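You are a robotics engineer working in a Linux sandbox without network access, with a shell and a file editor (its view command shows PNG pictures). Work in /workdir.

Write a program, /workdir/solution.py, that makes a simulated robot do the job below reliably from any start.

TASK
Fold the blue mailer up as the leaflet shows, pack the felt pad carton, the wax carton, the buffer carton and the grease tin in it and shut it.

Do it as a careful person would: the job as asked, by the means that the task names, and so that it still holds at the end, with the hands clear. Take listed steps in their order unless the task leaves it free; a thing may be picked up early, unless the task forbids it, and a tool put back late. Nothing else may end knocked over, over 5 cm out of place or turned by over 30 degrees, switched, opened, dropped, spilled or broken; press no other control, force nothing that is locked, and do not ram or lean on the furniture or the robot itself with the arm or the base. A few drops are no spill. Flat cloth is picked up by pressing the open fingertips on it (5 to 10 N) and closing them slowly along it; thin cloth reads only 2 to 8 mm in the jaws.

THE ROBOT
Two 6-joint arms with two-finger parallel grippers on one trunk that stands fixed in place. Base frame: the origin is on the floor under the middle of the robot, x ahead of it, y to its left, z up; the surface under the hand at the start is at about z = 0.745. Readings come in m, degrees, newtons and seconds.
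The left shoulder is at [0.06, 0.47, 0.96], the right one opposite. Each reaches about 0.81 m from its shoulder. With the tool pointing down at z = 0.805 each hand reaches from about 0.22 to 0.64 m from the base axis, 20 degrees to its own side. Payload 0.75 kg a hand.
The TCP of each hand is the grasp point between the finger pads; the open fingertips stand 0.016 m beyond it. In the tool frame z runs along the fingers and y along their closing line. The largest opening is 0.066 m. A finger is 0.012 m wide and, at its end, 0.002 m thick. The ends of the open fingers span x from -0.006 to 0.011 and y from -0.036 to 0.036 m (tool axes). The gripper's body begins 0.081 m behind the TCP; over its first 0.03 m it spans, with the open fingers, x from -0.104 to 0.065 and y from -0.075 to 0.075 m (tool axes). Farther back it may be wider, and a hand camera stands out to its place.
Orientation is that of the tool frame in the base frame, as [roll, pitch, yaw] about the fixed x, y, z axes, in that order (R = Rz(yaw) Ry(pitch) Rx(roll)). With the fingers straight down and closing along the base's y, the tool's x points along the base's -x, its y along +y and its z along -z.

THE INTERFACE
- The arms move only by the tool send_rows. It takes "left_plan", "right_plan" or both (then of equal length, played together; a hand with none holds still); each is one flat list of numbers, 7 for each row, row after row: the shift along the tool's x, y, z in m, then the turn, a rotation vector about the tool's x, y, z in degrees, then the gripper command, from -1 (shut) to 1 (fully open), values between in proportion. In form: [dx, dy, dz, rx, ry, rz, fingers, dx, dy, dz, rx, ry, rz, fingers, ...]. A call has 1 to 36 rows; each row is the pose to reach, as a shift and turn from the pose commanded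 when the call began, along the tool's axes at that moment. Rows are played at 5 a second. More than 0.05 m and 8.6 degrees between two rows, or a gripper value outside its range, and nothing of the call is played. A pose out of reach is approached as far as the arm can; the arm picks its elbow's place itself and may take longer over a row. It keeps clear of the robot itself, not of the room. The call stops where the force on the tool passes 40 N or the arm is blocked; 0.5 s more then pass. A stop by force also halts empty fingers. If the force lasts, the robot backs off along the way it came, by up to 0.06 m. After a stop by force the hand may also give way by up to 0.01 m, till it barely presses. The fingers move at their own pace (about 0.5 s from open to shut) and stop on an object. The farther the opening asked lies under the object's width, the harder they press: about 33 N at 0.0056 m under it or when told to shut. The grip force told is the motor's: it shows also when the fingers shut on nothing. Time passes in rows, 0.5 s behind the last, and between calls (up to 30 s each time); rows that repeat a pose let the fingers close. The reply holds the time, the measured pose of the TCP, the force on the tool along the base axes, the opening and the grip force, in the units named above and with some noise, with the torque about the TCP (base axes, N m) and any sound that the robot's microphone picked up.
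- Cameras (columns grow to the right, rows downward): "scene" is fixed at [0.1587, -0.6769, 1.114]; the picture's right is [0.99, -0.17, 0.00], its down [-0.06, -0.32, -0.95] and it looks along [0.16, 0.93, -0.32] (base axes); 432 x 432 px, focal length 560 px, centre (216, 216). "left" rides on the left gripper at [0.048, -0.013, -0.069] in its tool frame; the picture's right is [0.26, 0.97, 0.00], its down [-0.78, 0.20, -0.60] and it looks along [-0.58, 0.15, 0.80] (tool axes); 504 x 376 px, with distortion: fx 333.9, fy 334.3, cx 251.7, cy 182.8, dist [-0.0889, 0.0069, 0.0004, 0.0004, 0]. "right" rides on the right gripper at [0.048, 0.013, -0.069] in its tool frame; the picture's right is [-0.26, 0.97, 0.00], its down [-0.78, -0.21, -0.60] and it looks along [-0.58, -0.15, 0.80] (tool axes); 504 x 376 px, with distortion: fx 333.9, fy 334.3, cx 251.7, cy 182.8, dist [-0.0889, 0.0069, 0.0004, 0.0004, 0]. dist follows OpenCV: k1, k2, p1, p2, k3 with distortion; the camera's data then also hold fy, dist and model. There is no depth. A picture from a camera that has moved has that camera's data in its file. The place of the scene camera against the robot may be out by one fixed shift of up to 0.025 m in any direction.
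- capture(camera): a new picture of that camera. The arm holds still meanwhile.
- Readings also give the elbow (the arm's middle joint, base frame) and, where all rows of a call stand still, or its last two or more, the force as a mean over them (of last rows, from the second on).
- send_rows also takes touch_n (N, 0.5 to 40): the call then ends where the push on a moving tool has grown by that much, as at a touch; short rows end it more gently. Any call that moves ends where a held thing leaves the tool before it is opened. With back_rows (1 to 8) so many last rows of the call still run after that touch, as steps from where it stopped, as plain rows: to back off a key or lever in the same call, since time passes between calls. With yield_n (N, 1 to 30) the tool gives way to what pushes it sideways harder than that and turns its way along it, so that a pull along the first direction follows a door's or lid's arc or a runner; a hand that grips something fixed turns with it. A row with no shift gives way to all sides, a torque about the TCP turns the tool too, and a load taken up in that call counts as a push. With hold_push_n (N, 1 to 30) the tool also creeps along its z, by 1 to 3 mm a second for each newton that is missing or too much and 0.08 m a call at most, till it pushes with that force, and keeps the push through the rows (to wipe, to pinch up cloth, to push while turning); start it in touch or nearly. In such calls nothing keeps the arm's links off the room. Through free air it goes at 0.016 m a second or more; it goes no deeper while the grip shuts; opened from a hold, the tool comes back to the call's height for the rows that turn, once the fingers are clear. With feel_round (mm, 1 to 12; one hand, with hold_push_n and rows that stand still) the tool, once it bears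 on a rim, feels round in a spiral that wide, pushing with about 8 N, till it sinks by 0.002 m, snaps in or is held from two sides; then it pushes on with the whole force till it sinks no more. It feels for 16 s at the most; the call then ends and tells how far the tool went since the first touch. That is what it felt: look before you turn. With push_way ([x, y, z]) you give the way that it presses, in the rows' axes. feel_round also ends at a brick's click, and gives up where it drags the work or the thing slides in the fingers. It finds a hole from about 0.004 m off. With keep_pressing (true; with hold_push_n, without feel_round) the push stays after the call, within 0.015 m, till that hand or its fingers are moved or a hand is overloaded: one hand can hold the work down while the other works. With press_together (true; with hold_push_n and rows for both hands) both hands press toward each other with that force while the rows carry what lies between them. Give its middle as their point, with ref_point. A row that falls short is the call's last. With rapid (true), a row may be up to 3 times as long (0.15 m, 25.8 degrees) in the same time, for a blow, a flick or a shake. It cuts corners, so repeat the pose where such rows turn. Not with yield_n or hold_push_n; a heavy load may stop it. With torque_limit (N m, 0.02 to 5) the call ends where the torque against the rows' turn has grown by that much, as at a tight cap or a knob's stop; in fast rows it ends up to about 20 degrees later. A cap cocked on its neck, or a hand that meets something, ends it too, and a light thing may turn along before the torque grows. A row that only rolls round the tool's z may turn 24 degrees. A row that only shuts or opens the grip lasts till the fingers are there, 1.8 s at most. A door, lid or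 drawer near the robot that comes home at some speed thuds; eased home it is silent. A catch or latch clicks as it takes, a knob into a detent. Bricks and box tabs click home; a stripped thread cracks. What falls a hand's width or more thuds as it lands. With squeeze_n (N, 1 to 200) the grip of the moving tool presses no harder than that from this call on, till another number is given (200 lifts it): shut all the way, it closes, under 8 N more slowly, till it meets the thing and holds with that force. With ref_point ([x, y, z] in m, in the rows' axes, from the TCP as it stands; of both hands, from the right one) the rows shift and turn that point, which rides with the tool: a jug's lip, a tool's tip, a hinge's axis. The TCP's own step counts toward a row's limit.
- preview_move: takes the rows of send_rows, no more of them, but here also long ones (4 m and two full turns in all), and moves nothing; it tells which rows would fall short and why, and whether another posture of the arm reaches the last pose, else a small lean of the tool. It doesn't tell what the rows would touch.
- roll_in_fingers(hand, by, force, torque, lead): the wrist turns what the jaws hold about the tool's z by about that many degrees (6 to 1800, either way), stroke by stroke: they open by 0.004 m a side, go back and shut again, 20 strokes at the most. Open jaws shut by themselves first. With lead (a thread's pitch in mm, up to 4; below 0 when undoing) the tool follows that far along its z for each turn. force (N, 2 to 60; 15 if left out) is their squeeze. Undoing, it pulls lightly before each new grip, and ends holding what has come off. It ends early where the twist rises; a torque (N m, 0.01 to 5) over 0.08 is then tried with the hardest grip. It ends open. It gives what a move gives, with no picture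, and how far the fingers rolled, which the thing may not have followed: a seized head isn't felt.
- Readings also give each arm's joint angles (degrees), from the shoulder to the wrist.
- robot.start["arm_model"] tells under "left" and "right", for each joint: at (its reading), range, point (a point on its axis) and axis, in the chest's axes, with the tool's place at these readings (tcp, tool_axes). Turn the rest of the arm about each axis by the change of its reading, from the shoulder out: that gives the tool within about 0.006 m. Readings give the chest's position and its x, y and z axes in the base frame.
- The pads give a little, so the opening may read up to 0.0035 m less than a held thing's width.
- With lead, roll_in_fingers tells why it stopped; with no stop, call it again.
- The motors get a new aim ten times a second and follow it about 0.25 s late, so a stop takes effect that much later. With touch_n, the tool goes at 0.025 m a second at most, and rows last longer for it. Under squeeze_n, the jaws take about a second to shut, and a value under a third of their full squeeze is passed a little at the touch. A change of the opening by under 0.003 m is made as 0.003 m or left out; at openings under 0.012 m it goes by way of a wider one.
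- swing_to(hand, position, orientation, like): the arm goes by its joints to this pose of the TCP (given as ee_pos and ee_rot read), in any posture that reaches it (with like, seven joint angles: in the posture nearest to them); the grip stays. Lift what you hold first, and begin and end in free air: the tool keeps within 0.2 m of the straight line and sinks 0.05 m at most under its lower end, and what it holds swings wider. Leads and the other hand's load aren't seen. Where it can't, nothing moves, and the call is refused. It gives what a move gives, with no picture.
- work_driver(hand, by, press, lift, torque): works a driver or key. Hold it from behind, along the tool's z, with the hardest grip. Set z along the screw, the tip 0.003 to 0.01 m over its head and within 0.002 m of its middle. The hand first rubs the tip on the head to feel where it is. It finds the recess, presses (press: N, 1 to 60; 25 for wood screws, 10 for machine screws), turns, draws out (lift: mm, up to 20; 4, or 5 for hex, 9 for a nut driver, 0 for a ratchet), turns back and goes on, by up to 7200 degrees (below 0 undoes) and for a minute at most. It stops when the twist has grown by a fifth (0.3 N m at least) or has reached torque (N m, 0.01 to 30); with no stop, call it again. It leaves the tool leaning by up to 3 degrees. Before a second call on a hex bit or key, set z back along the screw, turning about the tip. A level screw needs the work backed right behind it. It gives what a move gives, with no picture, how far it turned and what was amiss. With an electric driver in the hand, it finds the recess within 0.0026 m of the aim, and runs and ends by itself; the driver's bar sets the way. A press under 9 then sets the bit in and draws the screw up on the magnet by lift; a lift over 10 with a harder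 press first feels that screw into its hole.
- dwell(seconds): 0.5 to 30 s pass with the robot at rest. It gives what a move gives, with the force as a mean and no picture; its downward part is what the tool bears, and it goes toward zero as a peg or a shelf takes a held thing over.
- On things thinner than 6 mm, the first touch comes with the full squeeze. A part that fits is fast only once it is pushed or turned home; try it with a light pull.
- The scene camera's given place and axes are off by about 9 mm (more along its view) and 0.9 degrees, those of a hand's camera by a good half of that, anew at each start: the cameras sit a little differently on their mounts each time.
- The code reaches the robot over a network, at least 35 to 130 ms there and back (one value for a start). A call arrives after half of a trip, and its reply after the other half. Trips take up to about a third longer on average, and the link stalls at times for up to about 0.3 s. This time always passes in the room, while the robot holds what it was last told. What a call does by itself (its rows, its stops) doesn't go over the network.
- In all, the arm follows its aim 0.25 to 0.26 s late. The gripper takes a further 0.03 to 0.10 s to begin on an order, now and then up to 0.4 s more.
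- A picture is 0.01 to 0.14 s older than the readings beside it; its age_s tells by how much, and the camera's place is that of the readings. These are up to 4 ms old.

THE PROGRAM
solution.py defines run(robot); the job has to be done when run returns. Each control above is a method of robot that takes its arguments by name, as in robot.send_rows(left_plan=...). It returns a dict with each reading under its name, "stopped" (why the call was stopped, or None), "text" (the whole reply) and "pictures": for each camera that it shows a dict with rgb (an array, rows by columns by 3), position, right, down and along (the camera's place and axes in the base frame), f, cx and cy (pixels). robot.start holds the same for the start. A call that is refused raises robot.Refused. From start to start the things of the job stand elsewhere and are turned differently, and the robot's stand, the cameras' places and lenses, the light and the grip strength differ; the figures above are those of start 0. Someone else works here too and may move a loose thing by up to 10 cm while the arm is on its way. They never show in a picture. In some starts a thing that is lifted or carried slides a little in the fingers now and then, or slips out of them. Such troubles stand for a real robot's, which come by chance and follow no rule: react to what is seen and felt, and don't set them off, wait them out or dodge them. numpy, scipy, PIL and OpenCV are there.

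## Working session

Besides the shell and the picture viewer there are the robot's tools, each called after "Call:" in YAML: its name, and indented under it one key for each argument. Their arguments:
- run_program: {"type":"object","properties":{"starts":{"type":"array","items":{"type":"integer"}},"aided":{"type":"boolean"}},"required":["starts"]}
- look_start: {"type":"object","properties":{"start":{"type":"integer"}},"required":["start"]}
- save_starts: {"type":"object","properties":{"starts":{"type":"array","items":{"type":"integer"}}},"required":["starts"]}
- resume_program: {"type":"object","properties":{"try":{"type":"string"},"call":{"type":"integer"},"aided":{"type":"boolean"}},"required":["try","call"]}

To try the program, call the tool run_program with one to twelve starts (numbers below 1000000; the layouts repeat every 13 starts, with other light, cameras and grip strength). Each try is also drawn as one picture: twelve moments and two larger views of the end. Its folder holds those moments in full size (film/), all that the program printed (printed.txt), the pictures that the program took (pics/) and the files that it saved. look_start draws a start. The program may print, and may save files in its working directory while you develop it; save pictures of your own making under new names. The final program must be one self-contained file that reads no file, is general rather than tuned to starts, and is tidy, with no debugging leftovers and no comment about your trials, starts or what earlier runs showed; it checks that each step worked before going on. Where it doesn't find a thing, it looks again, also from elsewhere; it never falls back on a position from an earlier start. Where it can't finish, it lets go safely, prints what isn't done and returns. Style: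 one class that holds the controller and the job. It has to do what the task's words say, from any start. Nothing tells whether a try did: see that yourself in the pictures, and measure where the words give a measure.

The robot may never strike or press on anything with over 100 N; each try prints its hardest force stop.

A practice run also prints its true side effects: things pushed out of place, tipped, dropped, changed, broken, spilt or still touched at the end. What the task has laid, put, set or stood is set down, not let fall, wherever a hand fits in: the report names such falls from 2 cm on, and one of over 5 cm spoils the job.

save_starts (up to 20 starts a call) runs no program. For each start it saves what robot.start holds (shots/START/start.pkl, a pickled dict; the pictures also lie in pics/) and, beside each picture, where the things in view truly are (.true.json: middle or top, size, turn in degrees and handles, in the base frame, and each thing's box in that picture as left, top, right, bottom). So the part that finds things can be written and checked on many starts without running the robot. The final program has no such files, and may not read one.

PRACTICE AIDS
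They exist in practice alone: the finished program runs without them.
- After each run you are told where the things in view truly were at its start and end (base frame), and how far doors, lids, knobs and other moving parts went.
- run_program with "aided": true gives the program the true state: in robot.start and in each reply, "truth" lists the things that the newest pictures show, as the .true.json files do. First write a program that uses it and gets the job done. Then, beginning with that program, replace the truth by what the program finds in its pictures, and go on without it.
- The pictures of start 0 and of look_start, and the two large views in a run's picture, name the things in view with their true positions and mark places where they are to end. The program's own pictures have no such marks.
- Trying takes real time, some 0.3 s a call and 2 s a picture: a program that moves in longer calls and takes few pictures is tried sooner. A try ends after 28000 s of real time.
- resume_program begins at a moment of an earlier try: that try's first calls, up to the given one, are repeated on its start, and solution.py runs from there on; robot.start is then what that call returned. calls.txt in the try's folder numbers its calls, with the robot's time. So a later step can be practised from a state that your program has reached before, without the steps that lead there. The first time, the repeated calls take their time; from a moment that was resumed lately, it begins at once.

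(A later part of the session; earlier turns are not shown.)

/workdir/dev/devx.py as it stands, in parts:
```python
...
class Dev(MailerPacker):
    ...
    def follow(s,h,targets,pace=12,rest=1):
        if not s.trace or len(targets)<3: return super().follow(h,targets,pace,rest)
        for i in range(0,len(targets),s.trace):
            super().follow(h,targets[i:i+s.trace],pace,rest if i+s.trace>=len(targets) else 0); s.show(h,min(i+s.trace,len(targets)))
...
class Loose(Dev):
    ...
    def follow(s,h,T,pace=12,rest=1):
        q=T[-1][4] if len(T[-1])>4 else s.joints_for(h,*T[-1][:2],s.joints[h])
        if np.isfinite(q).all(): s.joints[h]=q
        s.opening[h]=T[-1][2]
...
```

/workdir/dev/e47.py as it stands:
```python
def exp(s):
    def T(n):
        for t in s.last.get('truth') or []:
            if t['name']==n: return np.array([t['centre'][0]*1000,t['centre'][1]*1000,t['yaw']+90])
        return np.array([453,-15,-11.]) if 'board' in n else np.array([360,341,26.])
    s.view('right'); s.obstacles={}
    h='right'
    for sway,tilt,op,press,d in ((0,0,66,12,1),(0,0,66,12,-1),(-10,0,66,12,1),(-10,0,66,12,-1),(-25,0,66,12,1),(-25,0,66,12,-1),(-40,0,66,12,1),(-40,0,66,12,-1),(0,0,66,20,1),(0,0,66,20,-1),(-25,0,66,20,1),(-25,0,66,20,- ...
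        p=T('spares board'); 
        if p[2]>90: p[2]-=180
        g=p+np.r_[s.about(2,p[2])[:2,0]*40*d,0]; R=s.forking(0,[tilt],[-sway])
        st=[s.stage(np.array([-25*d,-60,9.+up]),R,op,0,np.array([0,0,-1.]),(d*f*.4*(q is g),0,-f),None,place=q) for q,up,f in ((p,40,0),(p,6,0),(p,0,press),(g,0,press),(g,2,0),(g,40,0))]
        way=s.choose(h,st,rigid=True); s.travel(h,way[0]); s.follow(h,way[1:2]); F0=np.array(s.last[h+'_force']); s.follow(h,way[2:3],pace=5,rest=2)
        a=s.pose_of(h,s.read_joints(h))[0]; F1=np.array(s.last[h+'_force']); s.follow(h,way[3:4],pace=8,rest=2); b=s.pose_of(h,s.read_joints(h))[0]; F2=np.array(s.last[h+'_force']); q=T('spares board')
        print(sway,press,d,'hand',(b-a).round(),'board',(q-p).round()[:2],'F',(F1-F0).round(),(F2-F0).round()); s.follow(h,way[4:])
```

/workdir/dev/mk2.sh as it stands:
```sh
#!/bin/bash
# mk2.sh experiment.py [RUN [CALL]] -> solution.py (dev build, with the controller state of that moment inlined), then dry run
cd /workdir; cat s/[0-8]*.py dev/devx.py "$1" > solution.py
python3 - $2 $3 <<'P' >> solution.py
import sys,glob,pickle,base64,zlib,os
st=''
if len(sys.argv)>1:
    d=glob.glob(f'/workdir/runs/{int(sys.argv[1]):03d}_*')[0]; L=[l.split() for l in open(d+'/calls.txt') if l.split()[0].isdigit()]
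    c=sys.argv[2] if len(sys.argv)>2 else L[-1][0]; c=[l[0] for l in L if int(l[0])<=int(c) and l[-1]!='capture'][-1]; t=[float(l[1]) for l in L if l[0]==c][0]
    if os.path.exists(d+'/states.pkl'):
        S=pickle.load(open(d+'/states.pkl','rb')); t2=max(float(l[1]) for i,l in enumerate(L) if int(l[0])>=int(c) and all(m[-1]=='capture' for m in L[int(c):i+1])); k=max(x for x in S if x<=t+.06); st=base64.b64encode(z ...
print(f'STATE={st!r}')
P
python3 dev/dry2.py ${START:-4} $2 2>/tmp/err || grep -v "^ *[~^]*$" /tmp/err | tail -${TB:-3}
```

Call:
resume_program:
  try: "087_start6"
  call: 38
  aided: true

```text
start 6: the program ran to its end; ended at 203 s after 64 calls; force stops 0; side effects: none; picture: runs/090_start6/film.png
truly, at the start (base frame, m): blue mailer middle [0.36, 0.341, 0.746], turned -64.0 degrees; felt pad carton middle [0.549, -0.035, 0.763], turned -101.0 degrees; blue mailer inside top [0.364, 0.343, 0.748], turned -64.0 degrees; wax carton middle [0.483, -0.021, 0.763], turned -101.0 degrees; buffer carton middle [0.418, -0.008, 0.763], turned -101.0 degrees; grease tin middle [0.341, -0.036, 0.763], turned -101.0 degrees; spares board middle [0.453, -0.015, 0.749], turned -101.0 degrees; blue mailer right inner wall middle [0.453, 0.156, 0.746], turned to 0.0 degrees (shut 90.0, open 0.0); blue mailer right front ear middle [0.334, 0.186, 0.746], turned to -0.0 degrees (shut 90.0, open 0.0); blue mailer front wall middle [0.276, 0.3, 0.746], turned to 0.0 degrees (shut 90.0, open 0.0); blue mailer right wall top middle [0.437, 0.188, 0.746], turned to 0.0 degrees (shut 90.0, open 0.0); blue mailer back wall middle [0.444, 0.383, 0.746], turned to -0.0 degrees (shut 90.0, open 0.0); blue mailer left outer wall middle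 [0.299, 0.463, 0.746], turned to 0.0 degrees (shut 90.0, open 0.0); blue mailer right outer wall middle [0.421, 0.22, 0.746], turned to 0.0 degrees (shut 90.0, open 0.0); blue mailer left front ear middle [0.22, 0.414, 0.746], turned to -0.0 degrees (shut 90.0, open 0.0); blue mailer left back ear middle [0.386, 0.497, 0.746], turned to 0.0 degrees (shut 90.0, open 0.0)
truly, at the end (base frame, m): blue mailer middle [0.36, 0.341, 0.746], turned -64.0 degrees; felt pad carton middle [0.527, -0.014, 0.763], turned -104.0 degrees; blue mailer inside top [0.364, 0.343, 0.748], turned -64.0 degrees; wax carton middle [0.461, 0.003, 0.763], turned -104.0 degrees; buffer carton middle [0.397, 0.018, 0.763], turned -103.0 degrees; grease tin middle [0.319, -0.006, 0.763], turned -104.0 degrees; spares board middle [0.433, 0.01, 0.749], turned -103.0 degrees; blue mailer left inner wall middle [0.268, 0.527, 0.746], turned to 0.0 degrees (shut 90.0, open 0.0); blue mailer left wall top middle [0.283, 0.495, 0.746], turned to 0.0 degrees (shut 90.0, open 0.0); blue mailer left outer wall middle [0.299, 0.463, 0.746], turned to 0.0 degrees (shut 90.0, open 0.0); blue mailer right inner wall middle [0.453, 0.156, 0.746], turned to 0.0 degrees (shut 90.0, open 0.0); blue mailer left front ear middle [0.22, 0.414, 0.746], turned to -0.0 degrees (shut 90.0, open 0.0); blue mailer left back ear middle [0.386, 0.497, 0.746], turned to 0.0 degrees (shut 90.0, open 0.0); blue mailer right wall top middle [0.437, 0.188, 0.746], turned to 0.0 degrees (shut 90.0, open 0.0); blue mailer right front ear middle [0.334, 0.186, 0.746], turned to -0.0 degrees (shut 90.0, open 0.0); blue mailer right outer wall middle [0.421, 0.22, 0.746], turned to 0.0 degrees (shut 90.0, open 0.0)
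truly, parts that move: blue mailer right inner wall turns from 90 (shut) to 0 (open) degrees: 0 at the start, 0 to 0 on the way, 0 at the end; blue mailer right front ear turns from 90 (shut) to 0 (open) degrees: -0 at the start, -0 to -0 on the way, -0 at the end; blue mailer front wall turns from 90 (shut) to 0 (open) degrees: 0 at the start, 0 to 0 on the way, 0 at the end; blue mailer right wall top turns from 90 (shut) to 0 (open) degrees: 0 at the start, 0 to 0 on the way, 0 at the end; blue mailer back wall turns from 90 (shut) to 0 (open) degrees: -0 at the start, -0 to -0 on the way, -0 at the end; blue mailer left outer wall turns from 90 (shut) to 0 (open) degrees: 0 at the start, 0 to 0 on the way, 0 at the end; blue mailer right outer wall turns from 90 (shut) to 0 (open) degrees: 0 at the start, 0 to 0 on the way, 0 at the end; blue mailer left front ear turns from 90 (shut) to 0 (open) degrees: -0 at the start, -0 to -0 on the way, -0 at the end
0 12 1 hand [ 52. -12.   0.] board [18. -3.] F [-2. -1.  4.] [-12.  -8.   1.]
0 12 -1 hand [-48.   9.   0.] board [-26.   9.] F [-2. -1.  5.] [ 6.  2. -2.]
-10 12 1 hand [ 49. -12.   0.] board [19. -3.] F [2. 3. 6.] [-9. -4.  1.]
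-10 12 -1 hand [-45.   9.   0.] board [-26.   9.] F [1. 1. 5.] [9. 3. 1.]
-25 12 1 hand [ 49. -12.   0.] board [26. -3.] F [-0.  1.  4.] [-4.  1.  3.]
-25 12 -1 hand [-45.   8.   0.] board [-27.  10.] F [-2. -2.  6.] [ 6.  1. -1.]
-40 12 1 hand [ 46. -15.   0.] board [26. -6.] F [5. 4. 0.] [-4.  2.  2.]
-40 12 -1 hand [-51.  10.  -0.] board [-32.   9.] F [2. 2. 5.] [14.  8. -2.]
0 20 1 hand [ 48. -12.   1.] board [36. -6.] F [ 3.  3. 16.] [-12.  -5.  10.]
0 20 -1 hand [-48.   9.   1.] board [-36.  10.] F [-4. -3. 12.] [9. 4. 7.]
-25 20 1 hand [ 50. -15.   0.] board [ 35. -11.] F [-3. -4. 12.] [-8. -1. 10.]
-25 20 -1 hand [-49.  10.   1.] board [-33.  10.] F [-3. -3. 12.] [9. 0. 8.]
```

```bash
cd /workdir
python3 - <<'P'
t=open('/workdir/dev/e47.py').read()
a=t.index('    for sway,tilt'); b=t.index('\n',a)
t=t[:a]+"    for sway,tilt,op,press,d,pace in ((-15,0,66,20,1,3),(-15,0,66,20,-1,3),(-15,0,66,20,1,10),(-15,0,66,20,-1,10),(-15,0,66,20,1,30),(-15,0,66,20,-1,30),(-15,0,66,26,1,20),(-15,0,66,26,-1,20)):"+t[b:]
t=t.replace('40*d','80*d').replace('-25*d','-30*d').replace("s.follow(h,way[3:4],pace=8,rest=2)","s.follow(h,way[3:4],pace=pace,rest=0)").replace("print(sway,press,d,","print(pace,press,d,")
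open('/workdir/dev/e47.py','w').write(t)
P
START=6 dev/mk2.sh dev/e47.py 87 39 2>&1 | tail -2
```

```text
20 26 -1 hand [-105.   26.    9.] board [0. 0.] F [0. 0. 0.] [0. 0. 0.]
dry ok: robot 70 s, cpu 0.8 s, max rotvec step 7.6
```

```bash
cd /workdir; ls; wc -l s/*.py; cat dev/e47.py; cat dev/mk2.sh
```

```text
dev
pics
runs
s
shots
solution.py
start0
   63 s/00_head.py
   28 s/10_init.py
  149 s/20_geometry.py
  117 s/30_motion.py
  119 s/40_plan.py
  243 s/45_vision.py
   77 s/47_goods.py
  379 s/50_job.py
   56 s/60_steps.py
 1231 total
def exp(s):
    def T(n):
        for t in s.last.get('truth') or []:
            if t['name']==n: return np.array([t['centre'][0]*1000,t['centre'][1]*1000,t['yaw']+90])
        return np.array([453,-15,-11.]) if 'board' in n else np.array([360,341,26.])
    s.view('right'); s.obstacles={}
    h='right'
    for sway,tilt,op,press,d,pace in ((-15,0,66,20,1,3),(-15,0,66,20,-1,3),(-15,0,66,20,1,10),(-15,0,66,20,-1,10),(-15,0,66,20,1,30),(-15,0,66,20,-1,30),(-15,0,66,26,1,20),(-15,0,66,26,-1,20)):
        p=T('spares board'); 
        if p[2]>90: p[2]-=180
        g=p+np.r_[s.about(2,p[2])[:2,0]*80*d,0]; R=s.forking(0,[tilt],[-sway])
        st=[s.stage(np.array([-30*d,-60,9.+up]),R,op,0,np.array([0,0,-1.]),(d*f*.4*(q is g),0,-f),None,place=q) for q,up,f in ((p,40,0),(p,6,0),(p,0,press),(g,0,press),(g,2,0),(g,40,0))]
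        way=s.choose(h,st,rigid=True); s.travel(h,way[0]); s.follow(h,way[1:2]); F0=np.array(s.last[h+'_force']); s.follow(h,way[2:3],pace=5,rest=2)
        a=s.pose_of(h,s.read_joints(h))[0]; F1=np.array(s.last[h+'_force']); s.follow(h,way[3:4],pace=pace,rest=0); b=s.pose_of(h,s.read_joints(h))[0]; F2=np.array(s.last[h+'_force']); q=T('spares board')
        print(pace,press,d,'hand',(b-a).round(),'board',(q-p).round()[:2],'F',(F1-F0).round(),(F2-F0).round()); s.follow(h,way[4:])
#!/bin/bash
# mk2.sh experiment.py [RUN [CALL]] -> solution.py (dev build, with the controller state of that moment inlined), then dry run
cd /workdir; cat s/[0-8]*.py dev/devx.py "$1" > solution.py
python3 - $2 $3 <<'P' >> solution.py
import sys,glob,pickle,base64,zlib,os
st=''
if len(sys.argv)>1:
    d=glob.glob(f'/workdir/runs/{int(sys.argv[1]):03d}_*')[0]; L=[l.split() for l in open(d+'/calls.txt') if l.split()[0].isdigit()]
    c=sys.argv[2] if len(sys.argv)>2 else L[-1][0]; c=[l[0] for l in L if int(l[0])<=int(c) and l[-1]!='capture'][-1]; t=[float(l[1]) for l in L if l[0]==c][0]
    if os.path.exists(d+'/states.pkl'):
        S=pickle.load(open(d+'/states.pkl','rb')); t2=max(float(l[1]) for i,l in enumerate(L) if int(l[0])>=int(c) and all(m[-1]=='capture' for m in L[int(c):i+1])); k=max(x for x in S if x<=t+.06); st=base64.b64encode(zlib.compress(pickle.dumps(S[k]))).decode(); print('state at',k,'for',os.path.basename(d),'call',c,'time',t,file=sys.stderr)
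print(f'STATE={st!r}')
P
python3 dev/dry2.py ${START:-4} $2 2>/tmp/err || grep -v "^ *[~^]*$" /tmp/err | tail -${TB:-3}
```

```bash
cd /workdir; cat s/00_head.py s/10_init.py s/20_geometry.py s/30_motion.py
```

```text
"""Folds a roll-end mailer, packs four goods in it and shuts it.

Lengths are in mm, angles in degrees, forces in N. The mailer's frame has u toward the lid, v to the left
and z up from the table. A panel's angle is 0 when it lies flat in its parent's plane and 90 when folded.
"""
import re

import cv2
import numpy as np
from scipy.sparse.csgraph import dijkstra
from scipy.spatial import cKDTree
from scipy.spatial.transform import Rotation

HANDS = ("left", "right")
SIDE = {"left": 1, "right": -1}
TABLE = 745.0
CARD = 3.0
OPEN = 66.0

# The arms: shoulder places, joint ranges, and how the joints give under weight, friction and load.
SHOULDER = {"left": np.array([60.0, 470, 960]), "right": np.array([60.0, -470, 960])}
JOINT_RANGE = np.array([[-175, -104, 16, -175, -103, -175], [175, 70, 178, 175, 126, 175]])
STIFFNESS = np.radians([92, 265, 227, 37, 37, 15]) * 1000
FRICTION = np.array([0.22, 0.53, 0.43, 0.2, 0.15, 0.2])
SAG = np.array([0, 0.145, 0.13, 0.75, 0.6, 0]) / 1000
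PLATFORM = (172, 840)

# The gripper behind its fingers, as boxes in the tool frame: lowest and highest corner.
HAND_BOXES = np.array([[[-33, -75, -111], [33, 75, -81]], [[-112, -22, -140], [-33, 22, -96]],
                       [[30, -30, -105], [65, 30, -64]], [[-35, -35, -235], [35, 35, -111]]], "f")

# The blank. Each panel: parent, a point of its hinge, its direction away from the hinge, its outline.
EAR = [(63, 100), (124.5, 100), (122.4, 132.2), (108.7, 157.3), (67, 157.3), (63, 155.3)]
PANELS = {
    "base": (None, (0, 0), (0, 0), [(-61.5, -103.4), (61.5, -103.4), (61.5, 103.4), (-61.5, 103.4)]),
    "front wall": ("base", (-61.5, 0), (-1, 0), [(-61.5, 100), (-126.4, 100), (-126.4, -100), (-61.5, -100)]),
    "back wall": ("base", (61.5, 0), (1, 0), [(61.5, -100), (126.3, -100), (126.3, 100), (61.5, 100)]),
    "lid": ("back wall", (126.3, 0), (1, 0), [(126.3, -92), (246.3, -92), (246.3, 92), (126.3, 92)]),
    "flap": ("lid", (246.3, 0), (1, 0), [(246.3, 87), (285.3, 87), (295.2, 83.7), (302.4, 75.4), (304.5, 65),
             (304.5, -65), (302.4, -75.4), (295.2, -83.7), (285.3, -87), (246.3, -87)])}
for side, sign in SIDE.items():
    for name, parent, hinge, outline in (
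            ("front ear", "front wall", 100, [(-u, v) for u, v in EAR]),
            ("back ear", "back wall", 100, EAR),
            ("wing", "lid", 92, [(129.2, 92), (239.5, 92), (219.9, 147.7), (180.1, 147.8), (157.6, 133.3),
                                 (142, 119.1), (133.3, 105.7)]),
            ("outer wall", "base", 103.4, [(-63, 103.4), (63, 103.4), (63, 168.3), (-63, 168.3)]),
            ("wall top", f"{side} outer wall", 168.3, [(-59, 168.3), (59, 168.3), (59, 175), (-59, 175)]),
            ("inner wall", f"{side} wall top", 175, [(-59, 175), (59, 175), (55.9, 238.6), (-55.9, 238.6)])):
        PANELS[f"{side} {name}"] = (parent, (0, sign * hinge), (0, sign), [(u, sign * v) for u, v in outline])

# Two strips that cover the seams of the flat blank, so that it counts as one sheet.
STRIPS = [[(-55, -238), (55, -238), (55, 238), (-55, 238)], [(-116, -86), (285, -86), (285, 86), (-116, 86)]]

# The goods in packing order: length, width, and hue as a direction from the table's colour.
GOODS = {"felt pad carton": (70, 42, 194), "wax carton": (85, 26, 8), "buffer carton": (55, 40, -52),
         "grease tin": (41, 41, -88)}
GOODS_HEIGHT = 18.0
BOARD = (280, 150, 9.0)
TABLE_TINT = np.array([1.13, 1, 0.76])


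class MailerPacker:
    def __init__(self, robot):
        self.robot = robot
        self.last = robot.start
        self.random = np.random.default_rng(0)
        self.offset = {hand: np.zeros(6) for hand in HANDS}
        self.mount = {camera: np.zeros(6) for camera in (*HANDS, "scene")}
        self.balance = {}
        self.bias = {hand: np.zeros(6) for hand in HANDS}
        self.slack = {hand: np.zeros(6) for hand in HANDS}
        self.force = {hand: np.zeros(3) for hand in HANDS}
        self.opening = {hand: OPEN for hand in HANDS}
        self.sent = {hand: self.read_pose(hand) for hand in HANDS}
        self.joints = {hand: self.read_joints(hand) for hand in HANDS}
        self.place = np.zeros(3)
        self.angles = dict.fromkeys(PANELS, 0.0)
        self.obstacles = {}
        self.carried = None
        self.holder = None
        self.things = {}
        self.eye = {hand: self.view(hand, robot.start["pictures"][hand])["pose"] for hand in HANDS}
        self.outlines = {name: np.array(panel[3], float) for name, panel in PANELS.items()}
        self.panel_points = {name: self.fill(panel[3]) for name, panel in PANELS.items()}
        self.hand_points = self.hand_surface()
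        leans = [(x, y) for x in range(-80, 81, 10) for y in range(-80, 81, 10) if np.hypot(x, y) <= 81]
        self.turns = np.array([self.lean(np.degrees(np.arctan2(y, x)), np.hypot(x, y), 0)
                               @ self.about(2, np.degrees(np.arctan2(y, x)) + spin)
                               for x, y in leans for spin in range(0, 360, 15)])

    # ---- geometry ----

    @staticmethod
    def about(axis, angle):
        """Rotation matrices about the x, y or z axis (0, 1, 2)."""
        angle = np.radians(angle)
        i, j = (axis + 1) % 3, (axis + 2) % 3
        turn = np.zeros(np.shape(angle) + (3, 3))
        turn[..., axis, axis] = 1
        turn[..., i, i] = turn[..., j, j] = np.cos(angle)
        turn[..., j, i], turn[..., i, j] = np.sin(angle), -np.sin(angle)
        return turn

    def lean(self, toward, tilt, roll):
        """A tool whose fingers lean from straight down toward a heading; at roll 0 its camera leads."""
        return self.about(2, toward) @ self.about(1, -np.asarray(tilt)) @ self.about(2, roll) * [1, -1, -1]

    def links(self, hand, joints):
        """The TCP, the tool's axes, and the origin and frame of each joint."""
        q = np.moveaxis(joints, -1, 0)
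        sign = -SIDE[hand]
        frames = [self.about(2, sign * q[0])]
        for axis, angle in ((1, q[1]), (1, q[2] - 90), (0, sign * q[3]), (1, q[4]), (0, sign * q[5])):
            frames.append(frames[-1] @ self.about(axis, angle))
        elbow = SHOULDER[hand] + frames[1] @ [59.55, 0, 300]
        wrist = elbow + frames[2] @ [300, 0, 0]
        origins = [SHOULDER[hand], SHOULDER[hand], elbow, wrist, wrist, wrist]
        return wrist + frames[5] @ [200, 0, 0], frames[5] @ self.about(1, 90), origins, frames

    def pose_of(self, hand, joints):
        """Where the tool truly is when the joints read so."""
        return self.links(hand, joints + self.offset[hand])[:2]

    def joints_for(self, hand, position, axes, near):
        """The joint readings at which the tool truly has this pose; NaN where it is out of reach.

        Of the wrist's two postures, that nearer to the joints given is taken; with near = 1 or -1, that bent so.
        """
        wrist = position - 200 * axes[..., 2] - SHOULDER[hand]
        x, y, z = np.moveaxis(wrist, -1, 0)
        span, upper = np.linalg.norm(wrist, axis=-1), np.hypot(59.55, 300)
        span = np.where(span < upper + 299, span, np.nan)
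        waist, rise = np.degrees(np.arctan2(y, x)), np.degrees(np.arctan2(z, np.hypot(x, y)))
        lift = np.degrees(np.arccos(np.clip((upper ** 2 + span ** 2 - 300 ** 2) / (2 * upper * span), -1, 1)))
        drop = np.degrees(np.arccos(np.clip((300 ** 2 + span ** 2 - upper ** 2) / (600 * span), -1, 1)))
        shoulder = np.degrees(np.arctan2(300, 59.55)) - rise - lift
        rest = self.about(1, rise - drop) @ self.about(2, -waist) @ axes @ self.about(1, -90)
        forearm, pitch, roll = np.degrees([np.arctan2(rest[..., 1, 0], -rest[..., 2, 0]),
                                           np.arccos(np.clip(rest[..., 0, 0], -1, 1)),
                                           np.arctan2(rest[..., 0, 1], rest[..., 0, 2])])
        sign = -SIDE[hand]
        down, up = (np.stack([sign * waist, shoulder, drop - rise - shoulder + 90, sign * a, b, sign * c], -1) - self.offset[hand]
                    for a, b, c in ((forearm, pitch, roll), (forearm % 360 - 180, -pitch, roll % 360 - 180)))
        if np.ndim(near) == 0:
            return down if near > 0 else up
        return np.where((np.abs(down - near).sum(-1) < np.abs(up - near).sum(-1))[..., None], down, up)

    def to_base(self, points, place=None):
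        """Points of the mailer's frame in the robot's base frame."""
        x, y, heading = self.place if place is None else place
        return np.asarray(points, float) @ self.about(2, heading).T + [x, y, TABLE]

    def to_mailer(self, points):
        return (np.asarray(points, float) - [*self.place[:2], TABLE]) @ self.about(2, self.place[2])

    def fold(self, angles):
        """For each panel, the turn and shift that take it from the flat blank to its folded place."""
        frames = {"base": (np.eye(3), np.zeros(3))}
        for name, (parent, hinge, (du, dv), _) in list(PANELS.items())[1:]:
            own = self.about(0, dv * angles[name]) if dv else self.about(1, -du * angles[name])
            hinge = np.array([*hinge, CARD / 2])
            turn, shift = frames[parent]
            frames[name] = (turn @ own, turn @ (hinge - own @ hinge) + shift)
        return frames

    def underside(self, name, u, v, angles):
        """The folded place of a point on a panel's underside, and the way in which a push there folds it."""
        turn, shift = self.fold({**self.angles, **angles})[name]
        return turn @ [u, v, 0] + shift, turn[:, 2]

    @staticmethod
    def fill(outline):
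        """Points along a panel's outline and over its middle plane."""
        outline = np.array(outline, "f")
        (u0, v0), (u1, v1) = outline.min(0), outline.max(0)
        points = [(u, v) for u in np.arange(u0 + 6, u1, 12) for v in np.arange(v0 + 6, v1, 12)
                  if cv2.pointPolygonTest(outline, (float(u), float(v)), False) > 0]
        for a, b in zip(outline, np.roll(outline, 1, 0)):
            points += list(np.linspace(a, b, int(np.linalg.norm(a - b) / 6) + 1, endpoint=False))
        return np.c_[points, np.full(len(points), CARD / 2)]

    @staticmethod
    def hand_distance(x, y, z, opening):
        """How far points of the tool frame lie from the fingers and from the rest of the gripper."""
        back = 16 - z
        taper = np.clip(back, 0, 60)
        across = np.abs(y) - np.float32(opening / 2)
        fingers = np.maximum(np.maximum(-back, back - 97), np.maximum(
            0.93 * (np.abs(x - 2) - 6 - 0.367 * taper),
            np.maximum(0.91 * (across - 2 - 0.45 * taper), 0.1 * taper - across)))
        body = np.inf
        for low, high in HAND_BOXES:
            (cx, cy, cz), (hx, hy, hz) = (low + high) / 2, (high - low) / 2
            body = np.minimum(body, np.maximum(np.maximum(np.abs(x - cx) - hx, np.abs(y - cy) - hy),
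                                               np.abs(z - cz) - hz))
        return fingers, body

    def hand_surface(self):
        """Points on the gripper's body, and on one finger of the shut gripper, in the tool frame."""
        body = np.vstack([np.stack(np.meshgrid(*[np.linspace(a, b, int((b - a) / 22) + 2) for a, b in box.T]),
                                   -1).reshape(-1, 3) for box in HAND_BOXES])
        finger = [(2 + x * (6 + 0.367 * min(back, 60)), y * (2 + 0.45 * min(back, 60)), 16 - back)
                  for back in range(0, 97, 12) for x in (-1, 0, 1) for y in (0, 1)]
        return body, np.array(finger)

    def hand_cloud(self, position, axes, opening):
        body, finger = self.hand_points
        finger = finger + [0, opening / 2, 0]
        return np.vstack([body, finger, finger * [1, -1, 1]]) @ axes.T + position

    def surroundings(self, hand, angles=None, touch=()):
        """Points, in the base frame, on all that a hand has to keep clear of, and on what it may touch."""
        other = HANDS[hand == "left"]
        clouds = {**self.obstacles, other: self.hand_cloud(*self.pose_of(other, self.read_joints(other)), self.opening[other])}
        for name, (turn, shift) in self.fold({**self.angles, **(angles or {})}).items():
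            points = self.panel_points[name] @ turn.T + shift
            clouds[name] = self.to_base(points[points[:, 2] > 2 * CARD])
        return (np.vstack([points for name, points in clouds.items() if name not in touch]),
                np.vstack([np.zeros((0, 3))] + [clouds[name] for name in touch if name in clouds]))

    def room(self, hand, joints, opening, clouds):
        """For arm postures: the gap round the fingers, round the rest, and from fingers to what they may touch."""
        position, axes, origins, _ = self.links(hand, joints + self.offset[hand])
        corners = axes @ self.hand_points[0].T + position[:, :, None]
        body = np.minimum(corners[:, 2] - TABLE - CARD,
                          np.maximum(corners[:, 0] - PLATFORM[0], corners[:, 2] - PLATFORM[1])).min(1)
        body = np.minimum(body, np.linalg.norm((position - SHOULDER[hand])[:, :2], axis=1) - 170)
        forearm = origins[3] + np.array([0, 0.2, 0.4, 0.6])[:, None, None] * (origins[2] - origins[3])
        body = np.minimum(body, cKDTree(np.vstack(clouds)).query(forearm)[0].min(0) - 45)
        gaps = []
        for points in clouds:
            points = points[cKDTree(position - 100 * axes[..., 2]).query(points, distance_upper_bound=170)[0] < 170]
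            local = [points.astype("f") @ axes[..., k].T.astype("f") - (position * axes[..., k]).sum(1).astype("f")
                     for k in range(3)]
            near, rest = (gap.min(0, initial=99) - CARD / 2 for gap in self.hand_distance(*local, opening))
            gaps.append(near)
            body = np.minimum(body, rest)
        return gaps[0], body, gaps[1]

    # ---- moving the arms ----

    @staticmethod
    def other(hand):
        return HANDS[hand == "left"]

    def read_pose(self, hand):
        return (np.array(self.last[f"{hand}_ee_pos"]) * 1000,
                Rotation.from_euler("xyz", self.last[f"{hand}_ee_rot"], degrees=True).as_matrix())

    def read_joints(self, hand):
        """The joint readings, taken from the tool's pose, which is told more finely."""
        position, axes = self.read_pose(hand)
        near = np.delete(self.last[f"{hand}_joint angles"], 2) - self.offset[hand]
        return self.joints_for(hand, position, axes, near) + self.offset[hand]

    def fingertip(self, hand, finger=0):
        """Where the end of a finger (-1, 1), or the middle between both, now is in the mailer's frame."""
        position, axes = self.pose_of(hand, self.read_joints(hand))
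        return self.to_mailer(position + axes @ [2, finger * self.last[f"{hand}_width"] * 500, 16])

    def aim(self, hand, joints, force):
        """The pose to command so that the soft joints come to these readings while the tool pushes so."""
        position, axes, origins, frames = self.links(hand, joints)
        sign = -SIDE[hand]
        pivots = [frame[:, k] * s for frame, k, s in zip(frames, (2, 1, 1, 0, 1, 0), (sign, 1, 1, sign, 1, sign))]
        masses = ((0.79, origins[1] + frames[1] @ [20, 0, 230]), (0.32, origins[2] + frames[2] @ [105, 0, 0]),
                  (0.41, origins[2] + frames[2] @ [250, 0, 0]), (0.115, origins[3] + frames[4] @ [46, 0, 10]),
                  (0.6, position + axes @ [-25, 0, -95]))
        weight = [sum(np.cross(centre - origins[j], [0, 0, -9.81 * mass]) @ pivots[j]
                      for mass, centre in masses[max(j - 1, 0):]) for j in range(6)]
        load = (np.cross(pivots, position - np.array(origins)) @ force) / STIFFNESS
        return self.links(hand, joints - SAG * weight + FRICTION * self.slack[hand] + load + self.bias[hand])[:2]

    def play(self, hand, rows, rest=1, **how):
        """Sends rows of joint readings, opening and force to one arm; a stop on the way raises RuntimeError."""
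        rows = rows + rows[-1:] * rest
        while rows:
            origin, frame = previous = self.sent[hand]
            plan, batch, turned = [], [], np.zeros(3)
            while rows and len(plan) < 36 and np.linalg.norm(turned) < 85:
                joints, opening, force = rows[0]
                self.slack[hand] = np.clip(self.slack[hand] + (joints - self.joints[hand]) / 0.15, -1, 1)
                self.joints[hand], self.opening[hand], self.force[hand] = rows[0]
                position, axes = self.aim(hand, joints, force)
                turn = Rotation.from_matrix(previous[1].T @ axes).as_rotvec(degrees=True)
                share = 1 / max(1, np.linalg.norm(position - previous[0]) / 48, np.linalg.norm(turn) / 7.6)
                previous = (previous[0] + share * (position - previous[0]),
                            previous[1] @ Rotation.from_rotvec(share * turn, degrees=True).as_matrix())
                turned = Rotation.from_matrix(frame.T @ previous[1]).as_rotvec(degrees=True)
                plan.append([*(frame.T @ (previous[0] - origin) / 1000), *turned, opening / 33 - 1])
                batch.append(rows[0])
                rows = rows[int(share == 1):]
            self.last = self.robot.send_rows(**{f"{hand}_plan": np.ravel(plan).tolist()}, **how)
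            self.sent[hand] = previous
            stopped = self.last["stopped"] or ("out of reach" if "out of reach" in self.last["text"] else None)
            if stopped:
                aims = {each: (self.joints[each], self.opening[each], self.force[each]) for each in HANDS}
                for each in HANDS:
                    self.anchor(each)
                if "left the tool" not in stopped or self.carried:
                    raise RuntimeError(f"the {hand} arm was stopped: {stopped}")
                self.play(self.other(hand), [aims[self.other(hand)]], 0)
                rows = batch[int(re.search(r"row (\d+)", stopped)[1]) - 1:] + rows

    def anchor(self, hand):
        """Commands a hand to stay where it is, without a push: after a stop its command is not known."""
        self.swing(hand, self.read_joints(hand))

    def swing(self, hand, joints):
        """Takes an arm by its joints to these readings."""
        self.joints[hand], self.force[hand], self.slack[hand] = joints, np.zeros(3), np.zeros(6)
        position, axes = self.sent[hand] = self.aim(hand, self.joints[hand], self.force[hand])
        self.last = self.robot.swing_to(
            hand=hand, position=(position / 1000).tolist(), like=np.insert(self.joints[hand], 2, 0).tolist(),
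            orientation=Rotation.from_matrix(axes).as_euler("xyz", degrees=True).tolist())

    def grip(self, hand, opening, rest=2, squeeze=200):
        """Moves the fingers only."""
        self.play(hand, [(self.joints[hand], opening, self.force[hand])], rest, squeeze_n=squeeze)

    def follow(self, hand, targets, pace=12, rest=1):
        """Moves the TCP along straight lines through (position, axes, opening, force), at pace mm a row."""
        rows, joints = [], self.joints[hand]
        start = (*self.pose_of(hand, self.joints[hand]), self.opening[hand], self.force[hand])
        for target in targets:
            turn = Rotation.from_matrix(start[1].T @ target[1]).as_rotvec()
            count = int(max(np.linalg.norm(target[0] - start[0]) / pace, np.degrees(np.linalg.norm(turn)) / 6)) + 1
            for share in np.arange(1, count + 1) / count:
                position, _, opening, force = (a + share * (b - a) for a, b in zip(start[:4], target))
                axes = start[1] @ Rotation.from_rotvec(share * turn).as_matrix()
                joints = self.joints_for(hand, position, axes, joints)
                rows.append((joints, opening, force))
            start = target
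        joints = np.array([self.joints[hand]] + [row[0] for row in rows])
        if not np.abs(np.diff(joints, axis=0)).max() < 60:
            raise RuntimeError(f"the {hand} arm cannot follow its way")
        self.play(hand, rows, rest)

    def nudge(self, hand, by=(0, 0, 0), opening=None, force=None, **how):
        """Shifts the hand along the mailer's axes, and changes its opening or its push."""
        position, axes = self.pose_of(hand, self.joints[hand])
        turn = self.about(2, self.place[2])
        self.follow(hand, [(position + turn @ by, axes, self.opening[hand] if opening is None else opening,
                            self.force[hand] if force is None else turn @ force)], **how)

    def settle(self, hand):
        """Trims the aim of a hand in free air till it stands where it should."""
        for _ in range(4):
            wanted, found = self.joints[hand], self.read_joints(hand)
            if np.linalg.norm(self.pose_of(hand, wanted)[0] - self.pose_of(hand, found)[0]) < 0.8:
                break
            error = np.where(np.abs(wanted - found) > 0.06, wanted - found, 0)
            self.bias[hand] += 0.7 * error * (np.abs(self.slack[hand]) > 0.5)
            self.slack[hand] = np.where(error != 0, np.sign(error), self.slack[hand])
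            self.play(hand, [(wanted, self.opening[hand], self.force[hand])])
```

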